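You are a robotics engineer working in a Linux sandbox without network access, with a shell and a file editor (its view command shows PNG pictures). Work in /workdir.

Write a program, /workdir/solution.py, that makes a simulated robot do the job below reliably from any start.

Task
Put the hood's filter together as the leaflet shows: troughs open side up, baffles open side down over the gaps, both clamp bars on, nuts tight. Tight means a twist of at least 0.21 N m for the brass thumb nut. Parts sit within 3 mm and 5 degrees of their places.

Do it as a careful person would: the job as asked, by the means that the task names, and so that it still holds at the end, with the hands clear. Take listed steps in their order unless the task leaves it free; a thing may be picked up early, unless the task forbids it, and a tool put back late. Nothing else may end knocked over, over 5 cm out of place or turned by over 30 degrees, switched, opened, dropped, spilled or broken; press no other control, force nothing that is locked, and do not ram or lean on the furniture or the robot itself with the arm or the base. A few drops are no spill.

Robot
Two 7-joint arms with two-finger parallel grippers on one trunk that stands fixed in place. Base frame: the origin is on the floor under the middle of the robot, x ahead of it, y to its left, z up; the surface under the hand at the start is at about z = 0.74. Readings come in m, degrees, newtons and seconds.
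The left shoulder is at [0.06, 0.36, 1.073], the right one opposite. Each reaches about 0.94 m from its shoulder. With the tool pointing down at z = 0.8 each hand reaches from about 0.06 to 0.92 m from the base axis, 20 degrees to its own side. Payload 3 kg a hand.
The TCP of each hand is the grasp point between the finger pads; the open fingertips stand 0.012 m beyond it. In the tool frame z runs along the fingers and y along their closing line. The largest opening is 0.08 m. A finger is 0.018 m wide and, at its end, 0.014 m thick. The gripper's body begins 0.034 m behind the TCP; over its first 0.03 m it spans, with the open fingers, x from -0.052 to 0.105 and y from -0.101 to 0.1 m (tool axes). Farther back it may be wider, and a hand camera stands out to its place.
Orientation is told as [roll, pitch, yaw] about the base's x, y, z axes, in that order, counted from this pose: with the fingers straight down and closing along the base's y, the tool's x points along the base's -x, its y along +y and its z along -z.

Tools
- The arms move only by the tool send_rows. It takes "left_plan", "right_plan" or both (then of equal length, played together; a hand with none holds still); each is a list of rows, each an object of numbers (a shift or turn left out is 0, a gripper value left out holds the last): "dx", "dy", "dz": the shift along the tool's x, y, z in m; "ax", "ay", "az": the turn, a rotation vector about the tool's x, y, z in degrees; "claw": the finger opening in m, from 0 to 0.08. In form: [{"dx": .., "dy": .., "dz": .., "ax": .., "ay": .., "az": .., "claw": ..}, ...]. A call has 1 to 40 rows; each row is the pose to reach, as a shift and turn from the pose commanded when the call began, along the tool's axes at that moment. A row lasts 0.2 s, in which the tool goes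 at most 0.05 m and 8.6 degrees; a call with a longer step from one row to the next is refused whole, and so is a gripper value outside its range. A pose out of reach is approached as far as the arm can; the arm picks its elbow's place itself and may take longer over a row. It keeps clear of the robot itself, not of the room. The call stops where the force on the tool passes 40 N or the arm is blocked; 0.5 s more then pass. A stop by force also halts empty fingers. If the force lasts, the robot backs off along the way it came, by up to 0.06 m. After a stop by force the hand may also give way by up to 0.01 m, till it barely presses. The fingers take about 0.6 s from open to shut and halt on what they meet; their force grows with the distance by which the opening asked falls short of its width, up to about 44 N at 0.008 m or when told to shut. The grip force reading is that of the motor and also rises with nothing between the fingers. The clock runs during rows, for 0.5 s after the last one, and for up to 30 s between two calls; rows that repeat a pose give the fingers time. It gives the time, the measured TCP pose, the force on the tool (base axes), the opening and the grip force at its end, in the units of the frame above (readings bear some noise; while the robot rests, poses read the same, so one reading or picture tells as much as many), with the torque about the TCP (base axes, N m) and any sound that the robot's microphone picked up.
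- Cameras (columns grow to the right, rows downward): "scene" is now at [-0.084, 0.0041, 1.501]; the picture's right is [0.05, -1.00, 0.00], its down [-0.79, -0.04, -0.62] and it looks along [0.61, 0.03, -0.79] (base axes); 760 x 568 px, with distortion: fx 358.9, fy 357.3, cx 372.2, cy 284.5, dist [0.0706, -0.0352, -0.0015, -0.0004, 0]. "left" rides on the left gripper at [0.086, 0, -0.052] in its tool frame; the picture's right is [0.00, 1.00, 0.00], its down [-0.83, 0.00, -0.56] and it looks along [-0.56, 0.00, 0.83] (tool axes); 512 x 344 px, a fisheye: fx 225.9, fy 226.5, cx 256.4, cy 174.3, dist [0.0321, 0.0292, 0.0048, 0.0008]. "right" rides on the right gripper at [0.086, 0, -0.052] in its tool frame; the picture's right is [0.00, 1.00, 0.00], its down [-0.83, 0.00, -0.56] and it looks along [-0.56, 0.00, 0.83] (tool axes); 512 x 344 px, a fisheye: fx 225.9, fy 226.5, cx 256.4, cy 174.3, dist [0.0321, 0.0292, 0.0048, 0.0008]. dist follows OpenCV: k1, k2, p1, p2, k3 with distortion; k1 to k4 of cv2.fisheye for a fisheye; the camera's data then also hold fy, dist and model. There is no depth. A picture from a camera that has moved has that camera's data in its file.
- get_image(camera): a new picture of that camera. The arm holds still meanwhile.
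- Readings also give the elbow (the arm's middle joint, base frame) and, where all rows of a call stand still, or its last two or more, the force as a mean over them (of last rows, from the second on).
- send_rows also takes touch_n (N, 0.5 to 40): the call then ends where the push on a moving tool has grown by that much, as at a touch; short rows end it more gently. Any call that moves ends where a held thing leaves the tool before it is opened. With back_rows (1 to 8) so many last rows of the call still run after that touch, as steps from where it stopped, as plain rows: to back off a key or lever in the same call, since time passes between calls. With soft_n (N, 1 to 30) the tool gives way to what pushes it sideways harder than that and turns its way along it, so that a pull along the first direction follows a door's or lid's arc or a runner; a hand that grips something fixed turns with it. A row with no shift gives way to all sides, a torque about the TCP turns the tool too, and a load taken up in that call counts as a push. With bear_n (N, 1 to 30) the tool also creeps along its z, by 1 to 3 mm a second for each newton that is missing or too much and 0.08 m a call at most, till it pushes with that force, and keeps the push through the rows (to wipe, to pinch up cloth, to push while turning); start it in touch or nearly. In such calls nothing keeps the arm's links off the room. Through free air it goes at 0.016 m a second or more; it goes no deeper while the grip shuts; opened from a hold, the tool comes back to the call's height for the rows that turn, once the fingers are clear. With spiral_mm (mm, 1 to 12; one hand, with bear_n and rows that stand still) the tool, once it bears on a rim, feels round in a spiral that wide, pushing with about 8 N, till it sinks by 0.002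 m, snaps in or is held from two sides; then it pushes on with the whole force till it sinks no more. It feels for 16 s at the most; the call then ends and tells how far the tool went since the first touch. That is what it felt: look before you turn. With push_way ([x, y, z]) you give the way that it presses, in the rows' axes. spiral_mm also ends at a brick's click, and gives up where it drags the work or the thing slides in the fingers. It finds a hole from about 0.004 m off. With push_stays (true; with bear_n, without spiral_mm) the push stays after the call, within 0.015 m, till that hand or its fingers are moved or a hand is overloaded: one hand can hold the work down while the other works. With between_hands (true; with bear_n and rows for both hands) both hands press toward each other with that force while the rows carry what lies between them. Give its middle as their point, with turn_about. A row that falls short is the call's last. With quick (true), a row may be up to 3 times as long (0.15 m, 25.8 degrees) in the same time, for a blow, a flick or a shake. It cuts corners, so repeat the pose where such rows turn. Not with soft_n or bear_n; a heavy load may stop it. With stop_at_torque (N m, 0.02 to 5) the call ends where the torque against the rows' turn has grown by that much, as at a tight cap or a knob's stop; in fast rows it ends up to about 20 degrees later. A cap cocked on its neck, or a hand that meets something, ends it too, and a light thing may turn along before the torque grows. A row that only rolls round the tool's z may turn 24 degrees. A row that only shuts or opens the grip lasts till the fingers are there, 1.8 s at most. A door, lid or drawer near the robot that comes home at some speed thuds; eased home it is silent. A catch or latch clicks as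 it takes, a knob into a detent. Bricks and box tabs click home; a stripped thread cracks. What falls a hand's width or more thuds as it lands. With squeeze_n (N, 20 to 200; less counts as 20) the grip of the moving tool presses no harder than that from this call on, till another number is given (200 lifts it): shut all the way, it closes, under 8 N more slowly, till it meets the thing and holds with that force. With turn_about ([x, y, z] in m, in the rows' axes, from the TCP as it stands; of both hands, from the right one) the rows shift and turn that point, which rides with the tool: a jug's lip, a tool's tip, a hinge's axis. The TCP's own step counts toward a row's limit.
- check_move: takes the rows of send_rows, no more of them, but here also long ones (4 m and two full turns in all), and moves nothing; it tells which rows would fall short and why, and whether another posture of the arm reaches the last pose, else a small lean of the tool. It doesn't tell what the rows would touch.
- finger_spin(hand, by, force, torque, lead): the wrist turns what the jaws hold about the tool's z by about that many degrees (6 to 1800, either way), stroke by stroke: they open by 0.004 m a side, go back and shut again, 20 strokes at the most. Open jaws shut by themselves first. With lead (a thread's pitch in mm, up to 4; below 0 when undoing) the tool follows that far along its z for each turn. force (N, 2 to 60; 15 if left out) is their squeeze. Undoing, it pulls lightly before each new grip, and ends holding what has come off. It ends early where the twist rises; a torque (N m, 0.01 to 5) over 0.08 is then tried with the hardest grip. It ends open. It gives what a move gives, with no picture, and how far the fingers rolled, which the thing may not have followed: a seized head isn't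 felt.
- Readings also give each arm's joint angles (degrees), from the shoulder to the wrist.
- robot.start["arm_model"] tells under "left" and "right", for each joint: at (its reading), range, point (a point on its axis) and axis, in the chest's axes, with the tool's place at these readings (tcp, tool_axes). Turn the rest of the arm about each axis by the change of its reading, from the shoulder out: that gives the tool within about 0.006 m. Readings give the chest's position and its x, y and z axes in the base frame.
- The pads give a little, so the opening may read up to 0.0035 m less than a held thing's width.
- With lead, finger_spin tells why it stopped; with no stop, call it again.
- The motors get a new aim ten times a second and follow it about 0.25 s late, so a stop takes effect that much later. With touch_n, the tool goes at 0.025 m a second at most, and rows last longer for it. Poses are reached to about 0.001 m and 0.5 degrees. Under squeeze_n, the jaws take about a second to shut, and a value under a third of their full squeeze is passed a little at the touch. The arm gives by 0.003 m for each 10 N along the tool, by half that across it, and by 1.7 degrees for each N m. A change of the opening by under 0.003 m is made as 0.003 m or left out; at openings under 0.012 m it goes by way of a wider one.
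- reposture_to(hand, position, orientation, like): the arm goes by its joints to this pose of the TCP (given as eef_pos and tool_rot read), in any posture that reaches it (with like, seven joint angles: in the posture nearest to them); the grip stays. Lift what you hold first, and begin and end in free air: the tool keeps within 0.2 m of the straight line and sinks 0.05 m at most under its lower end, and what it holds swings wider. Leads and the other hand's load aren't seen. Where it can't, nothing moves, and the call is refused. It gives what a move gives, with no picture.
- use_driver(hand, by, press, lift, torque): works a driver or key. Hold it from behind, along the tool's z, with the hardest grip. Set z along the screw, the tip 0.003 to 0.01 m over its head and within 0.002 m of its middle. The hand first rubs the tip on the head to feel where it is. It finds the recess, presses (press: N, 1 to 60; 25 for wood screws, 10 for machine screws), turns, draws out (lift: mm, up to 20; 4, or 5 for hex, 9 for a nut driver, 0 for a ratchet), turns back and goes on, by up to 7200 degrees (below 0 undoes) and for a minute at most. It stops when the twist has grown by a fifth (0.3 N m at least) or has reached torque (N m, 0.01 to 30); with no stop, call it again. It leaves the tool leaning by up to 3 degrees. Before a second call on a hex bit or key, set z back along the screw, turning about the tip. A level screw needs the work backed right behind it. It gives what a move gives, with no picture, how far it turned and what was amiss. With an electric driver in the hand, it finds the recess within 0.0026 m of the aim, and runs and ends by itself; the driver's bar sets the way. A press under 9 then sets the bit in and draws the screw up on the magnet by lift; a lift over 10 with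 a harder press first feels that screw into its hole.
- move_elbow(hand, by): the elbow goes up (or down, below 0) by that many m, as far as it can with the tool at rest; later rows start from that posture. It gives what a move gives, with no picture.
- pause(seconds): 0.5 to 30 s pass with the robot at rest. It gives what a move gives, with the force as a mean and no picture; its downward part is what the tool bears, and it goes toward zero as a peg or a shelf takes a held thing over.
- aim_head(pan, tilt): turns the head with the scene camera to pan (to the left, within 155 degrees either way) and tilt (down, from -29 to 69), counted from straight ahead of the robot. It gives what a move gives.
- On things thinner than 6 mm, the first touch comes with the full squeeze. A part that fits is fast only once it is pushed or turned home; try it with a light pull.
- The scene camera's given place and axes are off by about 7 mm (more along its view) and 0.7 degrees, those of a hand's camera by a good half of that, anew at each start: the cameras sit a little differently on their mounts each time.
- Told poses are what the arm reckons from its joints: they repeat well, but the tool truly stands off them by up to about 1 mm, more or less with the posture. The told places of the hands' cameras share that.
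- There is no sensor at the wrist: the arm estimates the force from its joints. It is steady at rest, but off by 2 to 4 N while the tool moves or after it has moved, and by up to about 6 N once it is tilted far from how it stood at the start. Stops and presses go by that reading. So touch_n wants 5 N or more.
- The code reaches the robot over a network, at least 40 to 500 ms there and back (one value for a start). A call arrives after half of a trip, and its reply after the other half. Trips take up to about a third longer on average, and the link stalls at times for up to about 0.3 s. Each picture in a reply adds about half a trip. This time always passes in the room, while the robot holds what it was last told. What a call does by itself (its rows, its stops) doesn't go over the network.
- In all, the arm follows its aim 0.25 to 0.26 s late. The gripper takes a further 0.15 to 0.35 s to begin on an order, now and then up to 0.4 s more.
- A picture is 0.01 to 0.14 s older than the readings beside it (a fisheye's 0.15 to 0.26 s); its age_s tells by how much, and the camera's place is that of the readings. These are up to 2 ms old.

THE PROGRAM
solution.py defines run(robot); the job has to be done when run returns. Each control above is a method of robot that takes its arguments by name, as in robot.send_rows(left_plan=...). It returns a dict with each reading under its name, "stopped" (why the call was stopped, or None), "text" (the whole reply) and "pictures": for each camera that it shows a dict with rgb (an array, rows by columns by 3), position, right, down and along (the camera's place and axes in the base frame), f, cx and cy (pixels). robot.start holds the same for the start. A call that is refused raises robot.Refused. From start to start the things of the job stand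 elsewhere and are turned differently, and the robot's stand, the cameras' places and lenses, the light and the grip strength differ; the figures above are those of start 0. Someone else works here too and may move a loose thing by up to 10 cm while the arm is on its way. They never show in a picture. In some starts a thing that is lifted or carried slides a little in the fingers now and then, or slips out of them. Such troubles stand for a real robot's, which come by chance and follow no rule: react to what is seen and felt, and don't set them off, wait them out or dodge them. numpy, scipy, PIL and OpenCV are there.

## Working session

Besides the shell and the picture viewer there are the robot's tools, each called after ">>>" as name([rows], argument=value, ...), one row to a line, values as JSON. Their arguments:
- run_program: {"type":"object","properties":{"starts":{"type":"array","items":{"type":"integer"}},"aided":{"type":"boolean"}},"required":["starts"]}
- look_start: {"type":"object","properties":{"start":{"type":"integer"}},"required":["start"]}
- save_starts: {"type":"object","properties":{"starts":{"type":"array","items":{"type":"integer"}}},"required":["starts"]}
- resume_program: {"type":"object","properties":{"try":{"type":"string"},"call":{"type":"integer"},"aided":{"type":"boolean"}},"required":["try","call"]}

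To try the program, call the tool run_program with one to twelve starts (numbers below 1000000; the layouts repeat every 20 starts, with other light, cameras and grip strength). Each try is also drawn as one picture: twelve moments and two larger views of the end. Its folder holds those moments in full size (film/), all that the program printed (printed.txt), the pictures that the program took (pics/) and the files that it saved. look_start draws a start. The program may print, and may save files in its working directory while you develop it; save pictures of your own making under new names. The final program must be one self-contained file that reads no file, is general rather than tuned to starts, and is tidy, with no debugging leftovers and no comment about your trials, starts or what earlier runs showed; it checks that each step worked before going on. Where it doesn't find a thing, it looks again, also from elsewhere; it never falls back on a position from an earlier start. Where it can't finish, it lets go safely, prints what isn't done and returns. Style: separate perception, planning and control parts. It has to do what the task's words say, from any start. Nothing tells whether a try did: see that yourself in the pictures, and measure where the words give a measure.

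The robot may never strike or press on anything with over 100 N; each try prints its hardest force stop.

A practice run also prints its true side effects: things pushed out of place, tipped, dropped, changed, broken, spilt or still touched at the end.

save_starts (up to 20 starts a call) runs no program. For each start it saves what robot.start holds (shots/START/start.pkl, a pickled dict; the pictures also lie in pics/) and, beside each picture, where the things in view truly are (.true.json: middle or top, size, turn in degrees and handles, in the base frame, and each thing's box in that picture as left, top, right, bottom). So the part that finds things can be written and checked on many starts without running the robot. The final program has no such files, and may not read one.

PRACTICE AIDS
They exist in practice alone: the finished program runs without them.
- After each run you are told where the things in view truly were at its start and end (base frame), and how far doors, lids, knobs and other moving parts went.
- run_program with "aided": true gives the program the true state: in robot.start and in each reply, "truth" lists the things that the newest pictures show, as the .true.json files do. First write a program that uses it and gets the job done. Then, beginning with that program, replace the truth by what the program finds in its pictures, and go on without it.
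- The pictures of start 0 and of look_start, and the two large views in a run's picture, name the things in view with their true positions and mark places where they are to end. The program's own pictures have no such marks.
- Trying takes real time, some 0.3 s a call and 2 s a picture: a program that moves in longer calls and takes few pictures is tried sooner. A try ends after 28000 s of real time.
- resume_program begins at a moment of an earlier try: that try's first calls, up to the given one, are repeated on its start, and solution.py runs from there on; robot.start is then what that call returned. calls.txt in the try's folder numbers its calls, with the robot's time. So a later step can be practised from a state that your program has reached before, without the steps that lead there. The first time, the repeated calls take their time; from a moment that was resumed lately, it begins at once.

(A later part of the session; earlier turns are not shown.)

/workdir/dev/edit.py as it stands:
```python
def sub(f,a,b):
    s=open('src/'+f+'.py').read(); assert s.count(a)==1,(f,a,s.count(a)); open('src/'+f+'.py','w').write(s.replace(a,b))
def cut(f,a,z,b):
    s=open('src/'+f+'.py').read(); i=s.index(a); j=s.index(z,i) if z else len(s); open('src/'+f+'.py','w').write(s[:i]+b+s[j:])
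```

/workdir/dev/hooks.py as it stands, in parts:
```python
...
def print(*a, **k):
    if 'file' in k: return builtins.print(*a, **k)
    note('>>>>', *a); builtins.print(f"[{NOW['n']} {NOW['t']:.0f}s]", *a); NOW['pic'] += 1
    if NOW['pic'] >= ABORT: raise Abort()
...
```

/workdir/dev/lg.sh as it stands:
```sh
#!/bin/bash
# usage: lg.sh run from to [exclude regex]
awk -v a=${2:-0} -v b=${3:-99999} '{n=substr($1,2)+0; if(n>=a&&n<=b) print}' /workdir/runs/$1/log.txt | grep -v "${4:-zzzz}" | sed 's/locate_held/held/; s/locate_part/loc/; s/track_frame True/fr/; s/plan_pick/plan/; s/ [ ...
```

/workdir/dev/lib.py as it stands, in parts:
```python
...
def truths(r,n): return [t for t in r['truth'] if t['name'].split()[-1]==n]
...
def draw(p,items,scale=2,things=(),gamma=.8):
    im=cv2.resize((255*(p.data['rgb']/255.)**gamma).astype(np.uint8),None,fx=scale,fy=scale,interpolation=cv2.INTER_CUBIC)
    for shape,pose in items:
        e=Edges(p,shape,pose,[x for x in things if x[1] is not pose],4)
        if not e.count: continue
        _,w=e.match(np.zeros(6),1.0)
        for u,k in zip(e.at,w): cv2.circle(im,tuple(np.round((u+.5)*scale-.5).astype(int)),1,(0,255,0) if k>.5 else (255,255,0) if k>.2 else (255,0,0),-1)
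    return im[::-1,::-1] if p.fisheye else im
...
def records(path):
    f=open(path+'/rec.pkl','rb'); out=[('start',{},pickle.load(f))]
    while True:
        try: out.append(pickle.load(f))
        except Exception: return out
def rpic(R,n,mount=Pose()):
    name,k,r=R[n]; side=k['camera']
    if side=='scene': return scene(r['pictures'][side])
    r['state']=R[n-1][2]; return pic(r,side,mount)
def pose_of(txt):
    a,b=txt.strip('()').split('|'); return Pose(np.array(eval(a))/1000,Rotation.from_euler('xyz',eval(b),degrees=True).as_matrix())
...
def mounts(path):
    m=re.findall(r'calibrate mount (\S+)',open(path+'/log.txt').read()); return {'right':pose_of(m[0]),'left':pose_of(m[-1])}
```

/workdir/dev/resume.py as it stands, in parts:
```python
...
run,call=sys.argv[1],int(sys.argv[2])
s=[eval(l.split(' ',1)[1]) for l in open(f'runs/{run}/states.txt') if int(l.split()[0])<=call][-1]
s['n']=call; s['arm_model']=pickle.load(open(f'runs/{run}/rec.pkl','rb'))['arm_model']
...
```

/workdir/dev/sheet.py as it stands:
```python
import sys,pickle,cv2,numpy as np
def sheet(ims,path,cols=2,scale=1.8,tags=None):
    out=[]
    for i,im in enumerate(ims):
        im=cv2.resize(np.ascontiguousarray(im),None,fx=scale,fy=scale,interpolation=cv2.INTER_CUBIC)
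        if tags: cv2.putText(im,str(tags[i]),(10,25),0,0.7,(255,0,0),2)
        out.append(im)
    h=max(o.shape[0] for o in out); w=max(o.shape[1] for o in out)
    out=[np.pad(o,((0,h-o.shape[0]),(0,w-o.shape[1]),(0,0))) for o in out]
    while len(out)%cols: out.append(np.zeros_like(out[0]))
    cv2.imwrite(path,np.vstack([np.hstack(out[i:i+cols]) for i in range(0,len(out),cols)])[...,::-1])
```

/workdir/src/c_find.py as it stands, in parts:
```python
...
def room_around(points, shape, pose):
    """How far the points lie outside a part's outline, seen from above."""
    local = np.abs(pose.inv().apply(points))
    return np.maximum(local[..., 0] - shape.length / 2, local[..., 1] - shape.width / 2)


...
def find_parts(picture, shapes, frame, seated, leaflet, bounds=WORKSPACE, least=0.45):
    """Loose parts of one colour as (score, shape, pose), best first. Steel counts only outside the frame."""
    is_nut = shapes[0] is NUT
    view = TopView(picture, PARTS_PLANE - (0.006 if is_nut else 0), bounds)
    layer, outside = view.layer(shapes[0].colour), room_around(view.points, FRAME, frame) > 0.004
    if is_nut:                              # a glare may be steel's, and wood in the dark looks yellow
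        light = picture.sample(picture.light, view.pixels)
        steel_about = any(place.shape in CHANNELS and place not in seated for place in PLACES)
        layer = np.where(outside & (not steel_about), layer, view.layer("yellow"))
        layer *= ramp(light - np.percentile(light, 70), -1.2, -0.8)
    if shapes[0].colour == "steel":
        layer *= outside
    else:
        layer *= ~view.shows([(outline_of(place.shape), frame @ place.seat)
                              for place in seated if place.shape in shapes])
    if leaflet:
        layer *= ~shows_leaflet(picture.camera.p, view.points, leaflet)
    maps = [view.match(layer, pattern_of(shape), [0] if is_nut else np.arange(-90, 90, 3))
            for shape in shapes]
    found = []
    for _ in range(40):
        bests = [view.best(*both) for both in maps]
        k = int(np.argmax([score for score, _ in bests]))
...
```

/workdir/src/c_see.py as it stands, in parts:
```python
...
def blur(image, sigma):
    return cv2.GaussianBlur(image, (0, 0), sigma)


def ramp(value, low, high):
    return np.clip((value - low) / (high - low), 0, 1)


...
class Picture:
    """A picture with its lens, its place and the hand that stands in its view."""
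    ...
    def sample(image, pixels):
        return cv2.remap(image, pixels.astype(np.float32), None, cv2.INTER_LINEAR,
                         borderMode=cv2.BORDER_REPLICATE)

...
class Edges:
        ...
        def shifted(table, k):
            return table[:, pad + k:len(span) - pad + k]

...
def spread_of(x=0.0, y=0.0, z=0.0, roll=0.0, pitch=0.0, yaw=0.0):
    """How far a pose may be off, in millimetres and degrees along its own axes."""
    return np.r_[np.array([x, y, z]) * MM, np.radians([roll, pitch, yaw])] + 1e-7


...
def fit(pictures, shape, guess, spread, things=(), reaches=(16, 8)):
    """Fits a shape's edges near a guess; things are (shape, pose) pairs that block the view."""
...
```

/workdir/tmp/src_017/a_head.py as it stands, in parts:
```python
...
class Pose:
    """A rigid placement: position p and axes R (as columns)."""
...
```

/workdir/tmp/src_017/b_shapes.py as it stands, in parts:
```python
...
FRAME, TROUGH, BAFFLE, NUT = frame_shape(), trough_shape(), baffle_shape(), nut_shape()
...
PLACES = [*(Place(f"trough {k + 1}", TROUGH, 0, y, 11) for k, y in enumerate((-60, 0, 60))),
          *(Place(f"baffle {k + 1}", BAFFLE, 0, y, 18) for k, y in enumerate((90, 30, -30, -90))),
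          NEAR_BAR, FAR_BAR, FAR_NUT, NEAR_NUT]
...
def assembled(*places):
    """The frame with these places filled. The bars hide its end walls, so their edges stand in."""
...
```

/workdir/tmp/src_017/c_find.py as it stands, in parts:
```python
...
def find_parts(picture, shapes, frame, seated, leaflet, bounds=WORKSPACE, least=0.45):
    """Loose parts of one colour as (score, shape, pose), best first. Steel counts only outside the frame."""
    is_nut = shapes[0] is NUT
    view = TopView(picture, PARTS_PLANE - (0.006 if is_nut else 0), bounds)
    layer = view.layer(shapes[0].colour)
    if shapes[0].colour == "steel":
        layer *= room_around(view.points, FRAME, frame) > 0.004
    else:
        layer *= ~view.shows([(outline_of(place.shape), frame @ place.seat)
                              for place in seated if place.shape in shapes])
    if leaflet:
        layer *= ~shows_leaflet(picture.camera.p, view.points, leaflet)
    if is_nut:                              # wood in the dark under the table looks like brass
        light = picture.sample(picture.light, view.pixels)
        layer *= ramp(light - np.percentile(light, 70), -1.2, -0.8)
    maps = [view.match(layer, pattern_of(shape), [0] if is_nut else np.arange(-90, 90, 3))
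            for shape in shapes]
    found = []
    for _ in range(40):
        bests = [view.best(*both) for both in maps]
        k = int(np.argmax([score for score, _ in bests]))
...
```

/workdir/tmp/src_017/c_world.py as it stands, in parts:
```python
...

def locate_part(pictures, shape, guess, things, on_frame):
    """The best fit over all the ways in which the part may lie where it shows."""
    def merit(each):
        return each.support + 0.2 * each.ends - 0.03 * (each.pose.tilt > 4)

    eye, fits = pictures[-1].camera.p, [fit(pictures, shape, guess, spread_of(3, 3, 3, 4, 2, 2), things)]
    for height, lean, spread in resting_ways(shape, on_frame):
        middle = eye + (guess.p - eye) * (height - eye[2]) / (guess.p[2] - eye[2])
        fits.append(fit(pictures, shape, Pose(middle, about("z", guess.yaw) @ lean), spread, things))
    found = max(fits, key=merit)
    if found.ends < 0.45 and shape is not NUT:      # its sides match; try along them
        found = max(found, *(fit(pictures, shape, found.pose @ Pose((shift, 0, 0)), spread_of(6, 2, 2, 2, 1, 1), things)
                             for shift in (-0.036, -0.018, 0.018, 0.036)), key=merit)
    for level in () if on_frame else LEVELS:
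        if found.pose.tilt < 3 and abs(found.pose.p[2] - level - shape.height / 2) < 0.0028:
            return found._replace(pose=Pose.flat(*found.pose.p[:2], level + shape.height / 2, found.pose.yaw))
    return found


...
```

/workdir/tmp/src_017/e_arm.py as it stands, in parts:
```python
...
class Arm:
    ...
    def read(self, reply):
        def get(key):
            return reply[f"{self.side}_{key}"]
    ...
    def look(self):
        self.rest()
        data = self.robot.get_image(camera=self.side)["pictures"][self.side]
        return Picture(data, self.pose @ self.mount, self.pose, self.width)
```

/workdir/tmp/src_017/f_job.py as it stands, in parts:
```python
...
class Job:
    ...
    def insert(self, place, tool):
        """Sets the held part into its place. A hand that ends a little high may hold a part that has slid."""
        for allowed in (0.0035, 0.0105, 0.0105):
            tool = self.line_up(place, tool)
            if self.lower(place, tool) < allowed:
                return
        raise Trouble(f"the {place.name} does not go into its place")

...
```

```bash
cd /workdir; cat > dev/t52.py <<'P'
from lib import *
new=Picture._likeness
def old(self,c): return new(self,'yellow' if c=='brass' else c)
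stat={}
for d in sys.argv[1:]:
    d='runs/'+d; R=records(d); L=open(d+'/log.txt').read(); M=mounts(d)
    S=[(int(l.split()[0]),eval(l.split(' ',1)[1])) for l in open(d+'/states.txt')]; by={p.name:p for p in PLACES}
    for n,(name,k,r) in enumerate(R):
        if name!='get_image' or r=='refused': continue
        s=[x for m,x in S if m<=n][-1:] 
        if not s or len(s[0]['seated'])<9: continue
        s=s[0]; cam=k['camera']; F=Pose(*s['frame']); seated=[by[x] for x in s['seated']]
        loose=[np.array(t['centre']) for t in truths(r,'nut') if t['centre'][2]<.77]
        fit_line=re.findall(rf'\[{n} \d+s\] (find_nut_on \w+ nut|locate_held nut|locate_part nut)',L)
        res=[]
        for f in (old,new):
            Picture._likeness=f; p=rpic(R,n,M.get(cam,Pose()))
            if cam=='scene': p.camera=p.camera.shifted(s['shift'])
            if fit_line and 'locate_part' not in fit_line[0]:
                t=min(truths(r,'nut'),key=lambda t:np.linalg.norm(t['centre']-p.tool.p),default=None)
                if t: res.append(fit([p],NUT,Pose(t['centre']),spread_of(2,2,2,3,3),[(assembled(*[x for x in seated if x.shape is not NUT]),F)]).support)
                continue
            if cam!='scene' and R[n-1][2][cam+'_width']<.03: continue
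            hits=find_parts(p,(NUT,),F,seated,Pose(*s['leaflet']),least=.42)
            good=[max([h[0] for h in hits if np.linalg.norm((h[2].p-c)[:2])<.03],default=0) for c in loose]
            false=[(round(h[0],2),h[2].p[:2].round(2).tolist()) for h in hits if all(np.linalg.norm((h[2].p-t['centre'])[:2])>.04 for t in truths(r,'nut'))]
            res.append((np.round(good,2).tolist(),false))
        if len(res)<2: continue
        if isinstance(res[0],tuple):
            if res[1][1] or min(res[1][0],default=1)<.5 and (cam=='scene' or fit_line) or np.abs(np.subtract(res[0][0],res[1][0])).max(initial=0)>.25: print(d[5:],n,cam[0],*res)
        else: stat.setdefault(fit_line[0][:8],[]).append(res)
for k,v in stat.items(): v=np.array(v); print(k,len(v),v.mean(0).round(2),v.min(0).round(2),(v[:,1]-v[:,0]).min().round(2))
P
(python dev/t52.py 017_start{0,3,4,9,10,13} 016_start{1,6} > tmp/p1.txt & python dev/t52.py 017_start{7,14,17,18,19} > tmp/p2.txt; wait); cat tmp/p1.txt tmp/p2.txt | cut -c1-170 | head -120
```

```text
017_start0 339 s ([0.87, 0.85], []) ([0.87, 0.85], [(np.float64(0.57), [0.65, -0.61]), (np.float64(0.43), [0.62, -0.57])])
017_start0 342 l ([0.0, 0.61], []) ([0.9, 0.79], [(np.float64(0.68), [0.3, 0.48])])
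017_start0 345 l ([0, 0], []) ([0.92, 0.86], [])
017_start0 360 s ([0.88, 0.83], []) ([0.88, 0.83], [(np.float64(0.58), [0.65, -0.61]), (np.float64(0.44), [0.62, -0.57])])
017_start0 363 l ([0.0, 0.85], []) ([0.0, 0.85], [(np.float64(0.54), [0.83, 0.22]), (np.float64(0.49), [0.76, 0.23]), (np.float64(0.46), [0.8, 0.22]), (np.float64(0.45), 
017_start0 366 l ([0.0, 0.8], []) ([0.0, 0.8], [(np.float64(0.54), [0.75, 0.23])])
017_start3 318 s ([0.93, 0.0], []) ([0.93, 0.0], [(np.float64(0.69), [0.75, -0.55])])
017_start3 324 l ([0.74, 0.94], []) ([0.74, 0.97], [(np.float64(0.92), [0.35, 0.3])])
017_start3 327 l ([0.92, 0.85], []) ([0.92, 0.85], [(np.float64(0.78), [0.3, 0.39])])
017_start3 341 s ([0.83, 0.0], []) ([0.83, 0.0], [(np.float64(0.7), [0.75, -0.55])])
017_start3 347 l ([0.0, 0.95], []) ([0.74, 0.97], [(np.float64(0.87), [0.35, 0.3])])
017_start3 350 l ([0.89, 0.84], []) ([0.9, 0.84], [(np.float64(0.78), [0.3, 0.4])])
017_start3 368 s ([0.78, 0.0], []) ([0.78, 0.0], [(np.float64(0.7), [0.75, -0.55])])
017_start3 385 s ([0.83, 0.0], []) ([0.83, 0.0], [(np.float64(0.7), [0.75, -0.55])])
017_start3 511 s ([0], []) ([0], [(np.float64(0.7), [0.75, -0.55])])
017_start3 513 s ([0], []) ([0], [(np.float64(0.72), [0.76, -0.55])])
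017_start3 515 s ([0.45], []) ([0.45], [(np.float64(0.67), [0.75, -0.55]), (np.float64(0.48), [0.72, -0.54]), (np.float64(0.44), [0.71, -0.52])])
017_start3 521 l ([0.7], []) ([0.71], [(np.float64(0.64), [0.34, 0.35])])
017_start3 524 l ([0.97], []) ([0.97], [(np.float64(0.54), [0.32, 0.32]), (np.float64(0.45), [0.7, 0.48])])
017_start3 542 s ([0.81], []) ([0.81], [(np.float64(0.68), [0.75, -0.55])])
017_start3 570 l ([], [(np.float64(0.46), [0.59, 0.11])]) ([], [(np.float64(0.46), [0.59, 0.11])])
017_start3 582 l ([], [(np.float64(0.44), [0.59, 0.11])]) ([], [(np.float64(0.44), [0.59, 0.11])])
017_start4 439 s ([0.71, 0.82], []) ([0.71, 0.82], [(np.float64(0.87), [0.72, -0.62])])
017_start4 442 l ([0.0, 0.84], []) ([0.89, 0.84], [(np.float64(0.46), [0.9, 0.19])])
017_start4 445 l ([0.0, 0.68], []) ([0.88, 0.68], [])
017_start4 561 s ([0.79], []) ([0.79], [(np.float64(0.86), [0.72, -0.62])])
017_start4 567 l ([0.77], []) ([0.77], [(np.float64(0.53), [0.36, 0.28])])
017_start4 636 l ([], [(np.float64(0.45), [0.56, 0.0])]) ([], [(np.float64(0.45), [0.56, 0.0])])
017_start4 703 l ([], []) ([], [(np.float64(0.52), [0.62, -0.4])])
017_start9 402 s ([0.86, 0.97], []) ([0.86, 0.97], [(np.float64(0.6), [0.64, -0.54])])
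017_start9 530 s ([0.81], []) ([0.81], [(np.float64(0.62), [0.64, -0.54])])
017_start9 536 l ([0], []) ([0.87], [])
017_start9 539 l ([0], []) ([0.96], [(np.float64(0.93), [0.24, 0.34])])
017_start9 545 s ([0.86], []) ([0.86], [(np.float64(0.61), [0.64, -0.54])])
017_start9 551 l ([0], []) ([0.88], [])
017_start9 554 l ([0], []) ([0.94], [(np.float64(0.87), [0.24, 0.33]), (np.float64(0.49), [0.23, 0.15])])
017_start9 560 s ([0.86], []) ([0.86], [(np.float64(0.61), [0.64, -0.54])])
017_start9 566 l ([0], []) ([0.9], [])
017_start9 569 l ([0], []) ([0.97], [(np.float64(0.91), [0.24, 0.33]), (np.float64(0.57), [0.23, 0.15])])
017_start9 572 l ([0.62], []) ([0.92], [(np.float64(0.86), [0.26, 0.31])])
017_start9 590 s ([0.9], []) ([0.9], [(np.float64(0.61), [0.64, -0.54])])
017_start9 618 l ([], []) ([], [(np.float64(0.52), [0.65, -0.13]), (np.float64(0.44), [0.67, -0.31])])
017_start9 666 l ([], [(np.float64(0.59), [0.42, 0.24]), (np.float64(0.54), [0.5, 0.1])]) ([], [(np.float64(0.56), [0.42, 0.24]), (np.float64(0.54), [0.5, 0.1])])
017_start10 387 s ([0.72, 0.53], []) ([0.73, 0.53], [(np.float64(0.58), [0.6, -0.61])])
017_start10 393 l ([0.88, 0.73], []) ([0.88, 0.73], [(np.float64(0.71), [0.19, 0.11]), (np.float64(0.51), [0.2, 0.24])])
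017_start10 396 l ([0.68, 0.78], []) ([0.95, 0.78], [])
017_start10 414 s ([0.83, 0.53], []) ([0.83, 0.53], [(np.float64(0.58), [0.6, -0.61])])
017_start10 417 l ([0.83, 0.0], []) ([0.83, 0.0], [])
017_start10 420 l ([0.68, 0.0], []) ([0.68, 0.0], [])
017_start10 541 s ([0.52], []) ([0.52], [(np.float64(0.58), [0.6, -0.61])])
017_start10 569 s ([0.82], []) ([0.82], [(np.float64(0.58), [0.6, -0.61])])
017_start10 597 l ([], []) ([], [(np.float64(0.45), [0.51, 0.42]), (np.float64(0.43), [0.56, 0.42])])
017_start10 609 l ([], []) ([], [(np.float64(0.48), [0.51, 0.42]), (np.float64(0.48), [0.56, 0.42])])
017_start10 621 l ([], []) ([], [(np.float64(0.5), [0.55, 0.42]), (np.float64(0.47), [0.52, 0.42])])
017_start10 633 l ([], []) ([], [(np.float64(0.49), [0.53, 0.42]), (np.float64(0.48), [0.55, 0.42])])
017_start10 639 l ([], []) ([], [(np.float64(0.52), [0.56, 0.42]), (np.float64(0.46), [0.53, 0.42])])
017_start10 645 l ([], []) ([], [(np.float64(0.56), [0.42, 0.19])])
017_start10 654 l ([], []) ([], [(np.float64(0.49), [0.55, 0.42]), (np.float64(0.47), [0.53, 0.42])])
017_start10 687 l ([], []) ([], [(np.float64(0.54), [0.42, 0.19])])
017_start13 399 s ([0.59, 0.76], []) ([0.59, 0.76], [(np.float64(0.59), [0.58, -0.6])])
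017_start13 405 l ([0, 0], []) ([0.76, 0.81], [])
017_start13 408 l ([0, 0], []) ([0.96, 0.92], [])
017_start13 411 l ([0.55, 0.0], []) ([0.9, 0.96], [])
017_start13 429 s ([0.84, 0.81], []) ([0.84, 0.81], [(np.float64(0.6), [0.58, -0.6])])
017_start13 432 l ([0.8, 0.0], []) ([0.8, 0.0], [])
017_start13 435 l ([0.82, 0.0], []) ([0.82, 0.0], [])
locate_h 38 [0.61 0.59] [0.34 0.33] -0.13
find_nut 49 [0.67 0.67] [0.55 0.55] -0.0
017_start7 392 s ([0.93, 0.85], []) ([0.93, 0.85], [(np.float64(0.68), [0.59, -0.59])])
017_start7 397 l ([0.86, 0.76], []) ([0.86, 0.76], [(np.float64(0.58), [0.78, 0.29]), (np.float64(0.44), [0.75, 0.29]), (np.float64(0.43), [0.71, 0.3])])
017_start7 415 s ([0.95, 0.83], []) ([0.95, 0.83], [(np.float64(0.68), [0.59, -0.59])])
017_start7 420 l ([0.86, 0.72], []) ([0.86, 0.72], [(np.float64(0.49), [0.77, 0.29]), (np.float64(0.48), [0.75, 0.29]), (np.float64(0.44), [0.7, 0.3])])
017_start7 436 s ([0.97, 0.81], []) ([0.97, 0.81], [(np.float64(0.69), [0.59, -0.59])])
017_start7 446 l ([0, 0], []) ([0, 0], [])
017_start7 467 s ([0.95, 0.82], []) ([0.95, 0.82], [(np.float64(0.66), [0.59, -0.59])])
017_start7 470 l ([0.86, 0.0], []) ([0.86, 0.0], [(np.float64(0.57), [0.79, 0.28]), (np.float64(0.48), [0.75, 0.29]), (np.float64(0.46), [0.73, 0.29])])
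017_start7 473 l ([0.84, 0.0], []) ([0.84, 0.0], [(np.float64(0.63), [0.74, 0.29]), (np.float64(0.54), [0.71, 0.29])])
017_start7 593 s ([0.9], []) ([0.9], [(np.float64(0.69), [0.59, -0.59])])
017_start7 599 l ([0], []) ([0.9], [])
017_start7 602 l ([0], []) ([0.95], [])
017_start7 609 s ([0.82], []) ([0.82], [(np.float64(0.69), [0.59, -0.59])])
017_start7 615 l ([0], []) ([0.88], [(np.float64(0.44), [0.21, 0.36])])
017_start7 619 l ([0], []) ([0.94], [])
017_start7 626 s ([0.87], []) ([0.87], [(np.float64(0.69), [0.59, -0.59])])
017_start7 632 l ([0], []) ([0.91], [])
017_start7 636 l ([0], []) ([0.94], [])
017_start7 643 s ([0.87], []) ([0.87], [(np.float64(0.66), [0.59, -0.59])])
017_start7 645 s ([0.68], []) ([0.64], [(np.float64(0.7), [0.58, -0.59])])
017_start7 647 s ([0.83], []) ([0.83], [(np.float64(0.7), [0.59, -0.6])])
017_start7 650 l ([0], []) ([0.98], [])
017_start7 660 r ([0], []) ([0], [(np.float64(0.48), [0.59, -0.62])])
017_start7 666 r ([0], []) ([0], [(np.float64(0.78), [0.56, -0.59])])
017_start7 669 s ([0.86], []) ([0.86], [(np.float64(0.67), [0.59, -0.59])])
017_start7 671 s ([0.9], []) ([0.85], [(np.float64(0.7), [0.58, -0.59])])
017_start7 673 s ([0.88], []) ([0.88], [(np.float64(0.7), [0.6, -0.6])])
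017_start7 676 l ([0], []) ([0.98], [])
017_start7 686 r ([0], []) ([0], [(np.float64(0.48), [0.59, -0.62])])
017_start7 692 r ([0], []) ([0], [(np.float64(0.85), [0.56, -0.59])])
017_start7 695 s ([0.83], []) ([0.83], [(np.float64(0.63), [0.59, -0.59])])
017_start7 697 s ([0.68], []) ([0.63], [(np.float64(0.69), [0.58, -0.59])])
017_start7 699 s ([0.92], []) ([0.92], [(np.float64(0.69), [0.6, -0.6])])
017_start7 702 l ([0], []) ([0.94], [])
017_start7 712 r ([0], []) ([0], [(np.float64(0.45), [0.59, -0.61])])
017_start7 718 r ([0], []) ([0], [(np.float64(0.78), [0.56, -0.59])])
017_start7 721 s ([0.86], []) ([0.86], [(np.float64(0.66), [0.59, -0.59])])
017_start7 723 s ([0.74], []) ([0.73], [(np.float64(0.69), [0.58, -0.59])])
017_start7 725 s ([0.91], []) ([0.91], [(np.float64(0.69), [0.6, -0.6])])
017_start7 728 l ([0], []) ([0.98], [])
017_start7 738 r ([0], []) ([0], [(np.float64(0.46), [0.59, -0.61])])
017_start7 744 r ([0], []) ([0], [(np.float64(0.82), [0.56, -0.59])])
017_start7 747 s ([0.83], []) ([0.83], [(np.float64(0.68), [0.59, -0.59])])
017_start7 749 s ([0.77], []) ([0.76], [(np.float64(0.73), [0.58, -0.59])])
017_start7 751 s ([0.89], []) ([0.89], [(np.float64(0.69), [0.6, -0.6])])
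017_start7 754 l ([0], []) ([0.97], [])
017_start7 764 r ([0], []) ([0], [(np.float64(0.46), [0.59, -0.61])])
017_start7 770 r ([0], []) ([0], [(np.float64(0.75), [0.56, -0.59])])
017_start7 773 s ([0.86], []) ([0.86], [(np.float64(0.66), [0.59, -0.59])])
017_start7 775 s ([0.74], []) ([0.73], [(np.float64(0.7), [0.58, -0.59])])
017_start7 777 s ([0.88], []) ([0.88], [(np.float64(0.71), [0.59, -0.6])])
017_start7 780 l ([0], []) ([0.98], [])
```

```bash
cd /workdir; python - <<'P'
import sys; sys.path.insert(0,'dev')
from edit import *
cut('c_find','''    layer, outside = view.layer''','''    else:
        layer *= ~view.shows''','''    layer = view.layer(shapes[0].colour)
    if is_nut:                              # a glare counts only amid the table; wood in the dark looks yellow
        table = blur(np.maximum(view.layer("green"), view.layer("wood")), 6)
        layer = np.maximum(view.layer("yellow"), layer * ramp(table, 0.3, 0.5))
        light = picture.sample(picture.light, view.pixels)
        layer *= ramp(light - np.percentile(light, 70), -1.2, -0.8)
    if shapes[0].colour == "steel":
        layer *= room_around(view.points, FRAME, frame) > 0.004
''')
s=open('dev/t52.py').read()
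s=s.replace("len(s[0]['seated'])<9","(len(s[0]['seated'])<9 and k['camera']!='scene')").replace("round(h[0],2)","round(float(h[0]),2)")
s=s.replace("if res[1][1] or min(res[1][0],default=1)<.5 and (cam=='scene' or fit_line) or np.abs(np.subtract(res[0][0],res[1][0])).max(initial=0)>.25:","if len(res[1][1])>len(res[0][1]) and max(res[1][1])[0]>.52 or np.any((np.array(res[1][0])>np.array(res[0][0])+.2)&(np.array(res[1][0])<.75)):")
open('dev/t52.py','w').write(s)
P
(python dev/t52.py 017_start{0,3,4,9,10,13} 016_start{1,6} > tmp/p1.txt & python dev/t52.py 017_start{7,14,17,18,19} > tmp/p2.txt; wait); cat tmp/p1.txt tmp/p2.txt | cut -c1-130 | head -50
```

```text
017_start0 31 s ([0.89, 0.84], []) ([0.89, 0.84], [(0.62, [0.33, -0.21]), (0.58, [0.41, -0.18]), (0.46, [0.41, 0.24]), (0.43, [0.4
017_start0 63 s ([0.89, 0.83], []) ([0.89, 0.83], [(0.61, [0.34, -0.2]), (0.58, [0.41, -0.18]), (0.44, [0.43, 0.24]), (0.43, [0.49
017_start0 102 s ([0.88, 0.82], []) ([0.88, 0.82], [(0.6, [0.34, -0.2]), (0.58, [0.41, -0.18]), (0.43, [0.49, -0.18])])
017_start0 134 s ([0.88, 0.83], []) ([0.88, 0.83], [(0.6, [0.34, -0.2]), (0.57, [0.41, -0.18])])
017_start0 166 s ([0.9, 0.79], []) ([0.9, 0.79], [(0.6, [0.34, -0.2]), (0.56, [0.41, -0.18])])
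017_start0 199 s ([0.88, 0.82], []) ([0.88, 0.82], [(0.6, [0.34, -0.2])])
017_start0 231 s ([0.85, 0.78], []) ([0.85, 0.78], [(0.58, [0.34, -0.2])])
017_start0 342 l ([0.0, 0.61], []) ([0.52, 0.79], [])
017_start3 347 l ([0.0, 0.95], []) ([0.74, 0.97], [])
017_start4 66 s ([0.84, 0.92], []) ([0.84, 0.92], [(0.59, [0.6, 0.21]), (0.5, [0.44, -0.3])])
017_start9 31 s ([0.9, 0.96], []) ([0.9, 0.96], [(0.59, [0.41, -0.11]), (0.56, [0.33, -0.11]), (0.42, [0.4, -0.3])])
017_start9 48 s ([0.91, 0.97], []) ([0.91, 0.97], [(0.58, [0.42, -0.12]), (0.57, [0.35, -0.12])])
017_start9 80 s ([0.9, 0.97], []) ([0.9, 0.97], [(0.57, [0.42, -0.12]), (0.56, [0.35, -0.12])])
017_start9 118 s ([0.89, 0.97], []) ([0.89, 0.97], [(0.57, [0.42, -0.12]), (0.55, [0.35, -0.12])])
017_start9 150 s ([0.89, 0.97], []) ([0.89, 0.97], [(0.56, [0.42, -0.12]), (0.55, [0.35, -0.12])])
017_start9 167 s ([0.9, 0.97], []) ([0.9, 0.97], [(0.55, [0.35, -0.12]), (0.53, [0.44, -0.12])])
017_start9 199 s ([0.9, 0.96], []) ([0.9, 0.96], [(0.54, [0.35, -0.12]), (0.54, [0.44, -0.12])])
017_start9 231 s ([0.88, 0.97], []) ([0.88, 0.97], [(0.53, [0.35, -0.12])])
017_start9 265 s ([0.89, 0.96], []) ([0.89, 0.96], [(0.53, [0.35, -0.12])])
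017_start10 32 s ([0.73, 0.52], []) ([0.75, 0.52], [(0.59, [0.36, -0.2]), (0.51, [0.39, 0.25]), (0.5, [0.3, -0.19])])
017_start10 64 s ([0.71, 0.52], []) ([0.74, 0.52], [(0.58, [0.36, -0.2]), (0.51, [0.39, 0.25]), (0.49, [0.29, -0.19])])
017_start10 96 s ([0.7, 0.54], []) ([0.73, 0.54], [(0.58, [0.36, -0.2]), (0.5, [0.39, 0.25]), (0.48, [0.29, -0.19])])
017_start10 136 s ([0.72, 0.52], []) ([0.74, 0.52], [(0.57, [0.36, -0.2]), (0.47, [0.29, -0.19])])
017_start10 168 s ([0.75, 0.53], []) ([0.75, 0.53], [(0.56, [0.36, -0.2]), (0.47, [0.29, -0.19])])
017_start10 200 s ([0.7, 0.54], []) ([0.72, 0.54], [(0.57, [0.36, -0.2]), (0.46, [0.29, -0.19])])
017_start10 645 l ([], []) ([], [(0.54, [0.42, 0.2])])
017_start13 31 s ([0.74, 0.8], []) ([0.74, 0.8], [(0.61, [0.28, -0.2]), (0.6, [0.35, -0.19]), (0.49, [0.43, -0.19])])
017_start13 48 s ([0.67, 0.82], []) ([0.67, 0.82], [(0.62, [0.29, -0.19]), (0.6, [0.36, -0.18]), (0.48, [0.44, -0.18])])
017_start13 80 s ([0.7, 0.76], []) ([0.7, 0.76], [(0.6, [0.29, -0.19]), (0.6, [0.36, -0.18]), (0.47, [0.44, -0.18])])
017_start13 123 s ([0.7, 0.79], []) ([0.7, 0.79], [(0.61, [0.29, -0.19]), (0.59, [0.36, -0.18]), (0.49, [0.44, -0.18])])
017_start13 156 s ([0.68, 0.77], []) ([0.68, 0.77], [(0.59, [0.36, -0.18]), (0.59, [0.29, -0.19]), (0.46, [0.44, -0.18])])
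017_start13 188 s ([0.68, 0.74], []) ([0.68, 0.74], [(0.59, [0.36, -0.18]), (0.58, [0.29, -0.19])])
017_start13 225 s ([0.66, 0.76], []) ([0.66, 0.76], [(0.58, [0.29, -0.19])])
017_start13 242 s ([0.66, 0.78], []) ([0.66, 0.78], [(0.57, [0.29, -0.19])])
017_start13 254 s ([0.66, 0.75], []) ([0.66, 0.75], [(0.57, [0.29, -0.19])])
017_start13 286 s ([0.7, 0.73], []) ([0.7, 0.73], [(0.57, [0.29, -0.19])])
017_start13 405 l ([0, 0], []) ([0.7, 0.81], [])
016_start6 28 s ([0.96, 0.79], []) ([0.96, 0.79], [(0.62, [0.46, -0.12]), (0.51, [0.36, -0.13]), (0.44, [0.54, -0.13])])
016_start6 59 s ([0.96, 0.7], []) ([0.96, 0.7], [(0.61, [0.47, -0.12]), (0.49, [0.37, -0.13])])
016_start6 90 s ([0.91, 0.77], []) ([0.91, 0.77], [(0.6, [0.47, -0.12]), (0.45, [0.37, -0.13])])
016_start6 122 s ([0.88, 0.66], []) ([0.88, 0.66], [(0.56, [0.47, -0.12]), (0.48, [0.37, -0.13]), (0.43, [0.54, -0.13])])
locate_h 38 [0.61 0.59] [0.34 0.33] -0.13
find_nut 49 [0.67 0.67] [0.55 0.55] -0.0
017_start7 32 s ([0.9, 0.88], []) ([0.9, 0.88], [(0.67, [0.3, -0.16]), (0.5, [0.36, -0.26]), (0.46, [0.45, -0.16])])
017_start7 64 s ([0.87, 0.87], []) ([0.87, 0.87], [(0.67, [0.3, -0.18]), (0.47, [0.37, -0.28])])
017_start7 96 s ([0.91, 0.87], []) ([0.91, 0.87], [(0.63, [0.3, -0.18]), (0.48, [0.36, -0.28])])
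017_start7 139 s ([0.92, 0.85], []) ([0.92, 0.85], [(0.64, [0.3, -0.18]), (0.48, [0.36, -0.28])])
017_start7 171 s ([0.92, 0.87], []) ([0.92, 0.87], [(0.66, [0.3, -0.18]), (0.5, [0.36, -0.28])])
017_start7 203 s ([0.94, 0.87], []) ([0.94, 0.87], [(0.64, [0.3, -0.18]), (0.49, [0.36, -0.28])])
017_start7 234 s ([0.93, 0.84], []) ([0.93, 0.84], [(0.67, [0.3, -0.18]), (0.5, [0.37, -0.28])])
```

```bash
cd /workdir; python - <<'P'
import sys; sys.path.insert(0,'dev')
from edit import *
sub('c_find','''    if is_nut:                              # a glare counts only amid the table; wood in the dark looks yellow
''','''    if is_nut:      # a glare counts only from close by and amid the table; wood in the dark looks yellow
''')
sub('c_find','layer * ramp(table, 0.3, 0.5))','layer * ramp(table, 0.3, 0.5) * picture.fisheye)')
P
W=190 dev/lg.sh 017_start16 28 100 '\] fr \|TQ\|grip \|take_over\|===='; W=190 dev/lg.sh 017_start17 60 80 '\] fr \|TQ\|grip \|take_over\|====';  W=190 dev/lg.sh 017_start19 28 52 '\] fr \|TQ\|grip \|take_over\|===='
```

```text
[30] survey baf1.00(.61,-.28) baf0.99(.53,-.28) tro0.99(.61,.32) baf0.99(.45,-.28) tro0.98(.48,.26) tro0.84(.69,.33) tro0.82(.76,-.29)
[30] plan left trough (475.0,257.5,767.5|.0,.0,-21.0) cost 0/15 lean None to (654.8,-26.3,758.5|.0,.0,3.6)
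[33] loc trough n1 (482.9,255.1,759.0|.0,.0,-22.3) sup .90|.90|.88/130 err -.1,.1,.0 /-.3 T0,759
[33] loc baffle n1 (457.5,265.5,760.4|-4.4,2.6,-22.8) sup .64|.64|.74/154 err 3.5,539.5,.4 /-20.7 T0,760
[33] plan left trough (482.9,255.1,766.5|.0,.0,-22.3) cost 0/4 lean None to (654.8,-26.3,758.5|.0,.0,3.6)
[36] loc trough n2 (482.9,255.1,759.0|.0,.0,-22.2) sup .81|.74|.67/131 err -.1,.1,.0 /-.2 T0,759
[36] loc baffle n2 (463.8,263.6,758.1|.0,4.9,-21.3) sup .57|.61|.78/126 err 9.8,537.6,-1.9 /-19.3 T0,760
[36] plan left trough (482.9,255.1,766.5|.0,.0,-22.2) cost 0/4 lean None to (654.8,-26.3,758.5|.0,.0,3.6)
[37] FORCED FREE [np.float64(.045), np.float64(.045)] (482.9,255.1,759.0|.0,.0,-22.2)  err -.1,.1,.0 /-.2 T0,759
[41] after (477.6,242.1,766.8|.1,-.1,-22.2) None
[43] FREED  err 1.9,9.1,.0 /-.2 T0,759
[43] >>>> Trying again: forced free.
[47] find_fallen (473.6,213.6,767.0|.0,.0,-24.0) err -6.4,-31.4,8.0 /-2.0 T0,759
[47] survey tro1.00(.47,.21) baf1.00(.61,-.28) baf0.99(.45,-.28) tro0.99(.61,.32) baf0.99(.53,-.28) tro0.87(.69,.33) tro0.81(.76,-.29)
[47] plan left trough (473.6,213.6,774.5|.0,.0,-24.0) cost 0/14 lean None to (654.8,-26.3,758.5|.0,.0,3.6)
[50] loc trough n1 (477.3,246.0,759.0|.0,.0,-22.3) sup .73|.73|.48/132 err -2.7,1.0,.0 /-.3 T0,759
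[50] loc baffle n1 (450.4,257.0,760.0|.0,.0,-22.3) sup .79|.79|.78/134 err -3.6,531.0,.0 /-20.3 T0,760
[50] >>>> Trying again: what looked like a trough is a baffle.
[53] find_fallen (473.6,213.6,767.0|.0,.0,-24.0) err -6.4,-31.4,8.0 /-2.0 T0,759
[53] survey tro1.00(.47,.21) baf1.00(.61,-.28) tro0.99(.61,.32) baf0.99(.45,-.28) baf0.99(.53,-.28) tro0.86(.69,.33) tro0.81(.76,-.29)
[53] plan left trough (473.6,213.6,774.5|.0,.0,-24.0) cost 0/14 lean None to (654.8,-26.3,758.5|.0,.0,3.6)
[56] loc trough n1 (477.9,245.9,759.0|.0,.0,-22.3) sup .75|.75|.52/132 err -2.1,.9,.0 /-.3 T0,759
[56] loc baffle n1 (450.6,257.1,760.0|.0,.0,-22.3) sup .80|.80|.80/134 err -3.4,531.1,.0 /-20.3 T0,760
[56] >>>> Trying again: what looked like a trough is a baffle.
[59] find_fallen (473.6,213.6,767.0|.0,.0,-24.0) err -6.4,-31.4,8.0 /-2.0 T0,759
[59] survey tro1.00(.47,.21) baf1.00(.61,-.28) tro0.99(.61,.32) baf0.99(.45,-.28) baf0.99(.53,-.28) tro0.85(.69,.33) tro0.81(.76,-.29)
[59] plan left trough (473.6,213.6,774.5|.0,.0,-24.0) cost 0/14 lean None to (654.8,-26.3,758.5|.0,.0,3.6)
[62] loc trough n1 (476.5,246.4,759.0|.0,.0,-22.3) sup .72|.72|.46/132 err -3.5,1.4,.0 /-.3 T0,759
[62] loc baffle n1 (450.3,257.2,760.0|.0,.0,-22.3) sup .80|.80|.78/134 err -3.7,531.2,.0 /-20.3 T0,760
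[62] >>>> Trying again: what looked like a trough is a baffle.
[65] find_fallen (473.6,213.6,767.0|.0,.0,-24.0) err -6.4,-31.4,8.0 /-2.0 T0,759
[65] survey tro1.00(.47,.21) baf1.00(.61,-.28) tro0.99(.61,.32) baf0.99(.45,-.28) baf0.99(.53,-.28) tro0.85(.69,.33) tro0.82(.76,-.29)
[65] plan left trough (473.6,213.6,774.5|.0,.0,-24.0) cost 0/14 lean None to (654.8,-26.3,758.5|.0,.0,3.6)
[68] loc trough n1 (479.9,244.9,759.0|.0,.0,-22.2) sup .73|.73|.47/132 err -.1,-.1,.0 /-.2 T0,759
[68] loc baffle n1 (450.7,256.8,760.0|.0,.0,-22.2) sup .80|.80|.81/134 err -3.3,530.8,.0 /-20.2 T0,760
[68] >>>> Trying again: what looked like a trough is a baffle.
[71] find_fallen (473.6,213.6,767.0|.0,.0,-24.0) err -6.4,-31.4,8.0 /-2.0 T0,759
[71] survey tro1.00(.47,.21) baf1.00(.61,-.28) tro0.99(.61,.32) baf0.99(.45,-.28) baf0.99(.53,-.28) tro0.84(.69,.33) tro0.81(.76,-.29)
[71] plan left trough (473.6,213.6,774.5|.0,.0,-24.0) cost 0/14 lean None to (654.8,-26.3,758.5|.0,.0,3.6)
[74] loc trough n1 (480.2,244.8,759.0|.0,.0,-22.3) sup .73|.73|.45/132 err .2,-.2,.0 /-.3 T0,759
[74] loc baffle n1 (450.9,256.8,760.0|.0,.0,-22.3) sup .78|.78|.79/134 err -3.1,530.8,.0 /-20.3 T0,760
[74] >>>> Trying again: what looked like a trough is a baffle.
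[77] find_fallen (473.6,213.6,767.0|.0,.0,-24.0) err -6.4,-31.4,8.0 /-2.0 T0,759
[77] survey tro1.00(.47,.21) baf1.00(.61,-.28) baf0.99(.45,-.28) tro0.99(.61,.32) baf0.99(.53,-.28) tro0.87(.69,.33) tro0.82(.76,-.29)
[77] plan left trough (473.6,213.6,774.5|.0,.0,-24.0) cost 0/14 lean None to (654.8,-26.3,758.5|.0,.0,3.6)
[80] loc trough n1 (480.3,244.9,759.0|.0,.0,-22.3) sup .75|.75|.50/132 err .3,-.1,.0 /-.3 T0,759
[80] loc baffle n1 (451.5,256.8,760.0|.0,.0,-22.3) sup .77|.77|.75/134 err -2.5,530.8,.0 /-20.3 T0,760
[80] plan left trough (480.3,244.9,766.5|.0,.0,-22.3) cost 0/4 lean None to (654.8,-26.3,758.5|.0,.0,3.6)
[83] loc trough n2 (480.1,244.9,759.0|.0,.0,-22.3) sup .73|.73|.49/132 err .1,-.1,.0 /-.3 T0,759
[83] loc baffle n2 (460.8,253.3,758.6|-.2,4.9,-21.6) sup .62|.59|.67/141 err 6.8,527.3,-1.4 /-19.5 T0,760
[83] plan left trough (480.1,244.9,766.5|.0,.0,-22.3) cost 0/4 lean None to (654.8,-26.3,758.5|.0,.0,3.6)
[89] held trough (-.1,.0,6.8|.2,-.0,.1) err .3,-.4,.5 /-.2 T0,759 sup .76|.76|.80/132,.76|.76|.80/132
[93] fr n1 (651.2,33.9,739.9|.0,-.1,3.5) sup .78|.78|.80/167 err .2,-.1,-.1 /-.5 T0,761
[93] held trough (-.1,.0,6.8|.2,-.0,.1) err .5,.2,.7 /-.3 T0,812 sup .69|.69|.85/44,.69|.69|.85/42
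[96] fr n2 (651.2,33.8,739.9|.0,-.0,3.5) sup .72|.67|.72/155 err .2,-.2,-.1 /-.5 T0,761
[99] lower trough 1 .9 rest (-.8,-.2,-.9,-.2,-.1,-.3) w .0417 F [1.8, 2.8, 1.9]
[63] survey baf0.98(.27,-.20) baf0.97(.38,-.22) baf0.97(.46,-.22) tro0.97(.39,.43) tro0.94(.55,.35) tro0.88(.62,-.23)
[63] plan left trough (385.0,435.0,767.5|.0,.0,-102.0) cost 0/19 lean None to (493.2,79.0,758.0|-.3,-.1,-3.8)
[68] loc trough n1 (383.2,450.4,759.0|.0,.0,80.2) sup .77|.77|.49/132 err 1.2,2.4,.0 /.2 T0,759
[68] loc baffle n1 (390.6,480.9,765.9|4.1,-.9,79.7) sup .82|.82|.88/98 err 120.6,681.9,11.9 /-9.3 T18,754
[68] >>>> Trying again: what looked like a trough is a baffle.
[73] survey baf0.97(.27,-.20) baf0.97(.46,-.22) baf0.97(.38,-.22) tro0.97(.39,.43) tro0.93(.55,.35) tro0.88(.62,-.23)
[73] plan left trough (385.0,435.0,767.5|.0,.0,-102.0) cost 0/19 lean None to (493.2,79.0,758.0|-.3,-.1,-3.8)
[78] loc trough n1 (382.5,448.7,759.0|.0,.0,80.0) sup .78|.78|.53/132 err .5,.7,.0 /.0 T0,759
[78] loc baffle n1 (390.6,481.1,766.1|3.7,-1.0,79.7) sup .81|.81|.84/98 err 120.6,682.1,12.1 /-9.3 T18,754
[78] plan left trough (382.5,448.7,766.5|.0,.0,-100.0) cost 0/5 lean None to (493.2,79.0,758.0|-.3,-.1,-3.8)
[31] survey tro1.00(.43,.27) baf0.99(.50,-.32) baf0.99(.42,-.36) tro0.99(.51,.27) baf0.99(.32,-.30) tro0.97(.59,.27) tro0.89(.65,-.33)
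[31] plan left trough (430.0,271.7,767.5|.0,.0,-90.0) cost 0/16 lean None to (541.1,-76.7,758.5|.0,.0,3.0)
[34] loc trough n1 (497.2,246.7,780.8|-.9,-.4,3.9) sup .38|.38|.62/122 err -10.8,-28.3,21.8 /3.9 T0,759
[34] loc baffle n1 (510.9,218.5,753.9|2.2,2.8,.9) sup .56|.56|.91/138 err 2.9,542.5,-6.1 /.8 T0,760
[34] >>>> Trying again: what looked like a trough is a baffle.
[37] survey tro1.00(.43,.27) baf1.00(.42,-.36) tro0.99(.51,.27) baf0.99(.50,-.32) baf0.99(.32,-.30) tro0.97(.59,.27) tro0.90(.65,-.33)
[37] plan left trough (430.0,271.7,767.5|.0,.0,-90.0) cost 0/16 lean None to (541.1,-76.7,758.5|.0,.0,3.0)
[40] loc trough n1 (497.4,247.2,781.2|.5,.0,3.7) sup .39|.39|.64/122 err -10.6,-27.8,22.2 /3.7 T0,759
[40] loc baffle n1 (510.7,219.2,754.2|1.7,2.9,1.0) sup .56|.56|.91/138 err 2.7,543.2,-5.8 /.9 T0,760
[40] >>>> Trying again: what looked like a trough is a baffle.
[43] survey tro1.00(.43,.27) tro0.99(.51,.27) baf0.99(.50,-.32) baf0.99(.42,-.36) baf0.98(.32,-.30) tro0.97(.59,.27) tro0.89(.65,-.33)
[43] plan left trough (430.0,271.7,767.5|.0,.0,-90.0) cost 0/16 lean None to (541.1,-76.7,758.5|.0,.0,3.0)
[46] loc trough n1 (456.7,208.2,747.0|.0,.0,3.3) sup .33|.33|.49/120 err 25.7,-61.8,-12.0 /1.3 T0,759
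[46] loc baffle n1 (431.7,219.2,759.7|.1,4.4,-.0) sup .41|.41|.71/138 err 108.7,519.2,-.3 /-4.0 T0,760
[46] loc trough n1 (507.9,275.7,759.0|.0,.0,90.1) sup .86|.86|.72/132 err -.1,.7,.0 /.1 T0,759
[46] loc baffle n1 (508.0,294.2,759.7|-4.0,-6.7,93.2) sup .67|.67|.87/105 err .0,618.2,-.3 /3.0 T0,760
[46] plan left trough (507.9,279.9,766.5|.0,.0,-89.9) cost 0/4 lean None to (541.1,-76.7,758.5|.0,.0,3.0)
[49] loc trough n2 (507.7,275.3,759.0|.0,.0,90.2) sup .86|.87|.75/132 err -.3,.3,.0 /.2 T0,759
[49] loc baffle n2 (507.7,259.0,760.0|.0,.0,90.2) sup .60|.68|.50/151 err -.3,583.0,.0 /.2 T0,760
[49] plan left trough (507.7,279.6,766.5|.0,.0,-89.8) cost 0/4 lean None to (541.1,-76.7,758.5|.0,.0,3.0)
```

```bash
cd /workdir; python - <<'P'
import sys; sys.path.insert(0,'dev')
from lib import *
SH={'trough':TROUGH,'baffle':BAFFLE}
ims=[]
for run,n in (('017_start16',50),('017_start17',68),('017_start19',34),('017_start19',46)):
    path='runs/'+run; R=records(path); M=mounts(path); L=open(path+'/log.txt').read()
    p=rpic(R,n,M[R[n][1]['camera']]); m=re.findall(rf'\[{n} \d+s\] locate_part (baffle) n\d (\(\S+\))',L)[0]
    ims.append(draw(p,[(BAFFLE,pose_of(m[1]))],2))
sheet(ims,'tmp/a.png',scale=.8)
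P
```

```text
(no output)
```

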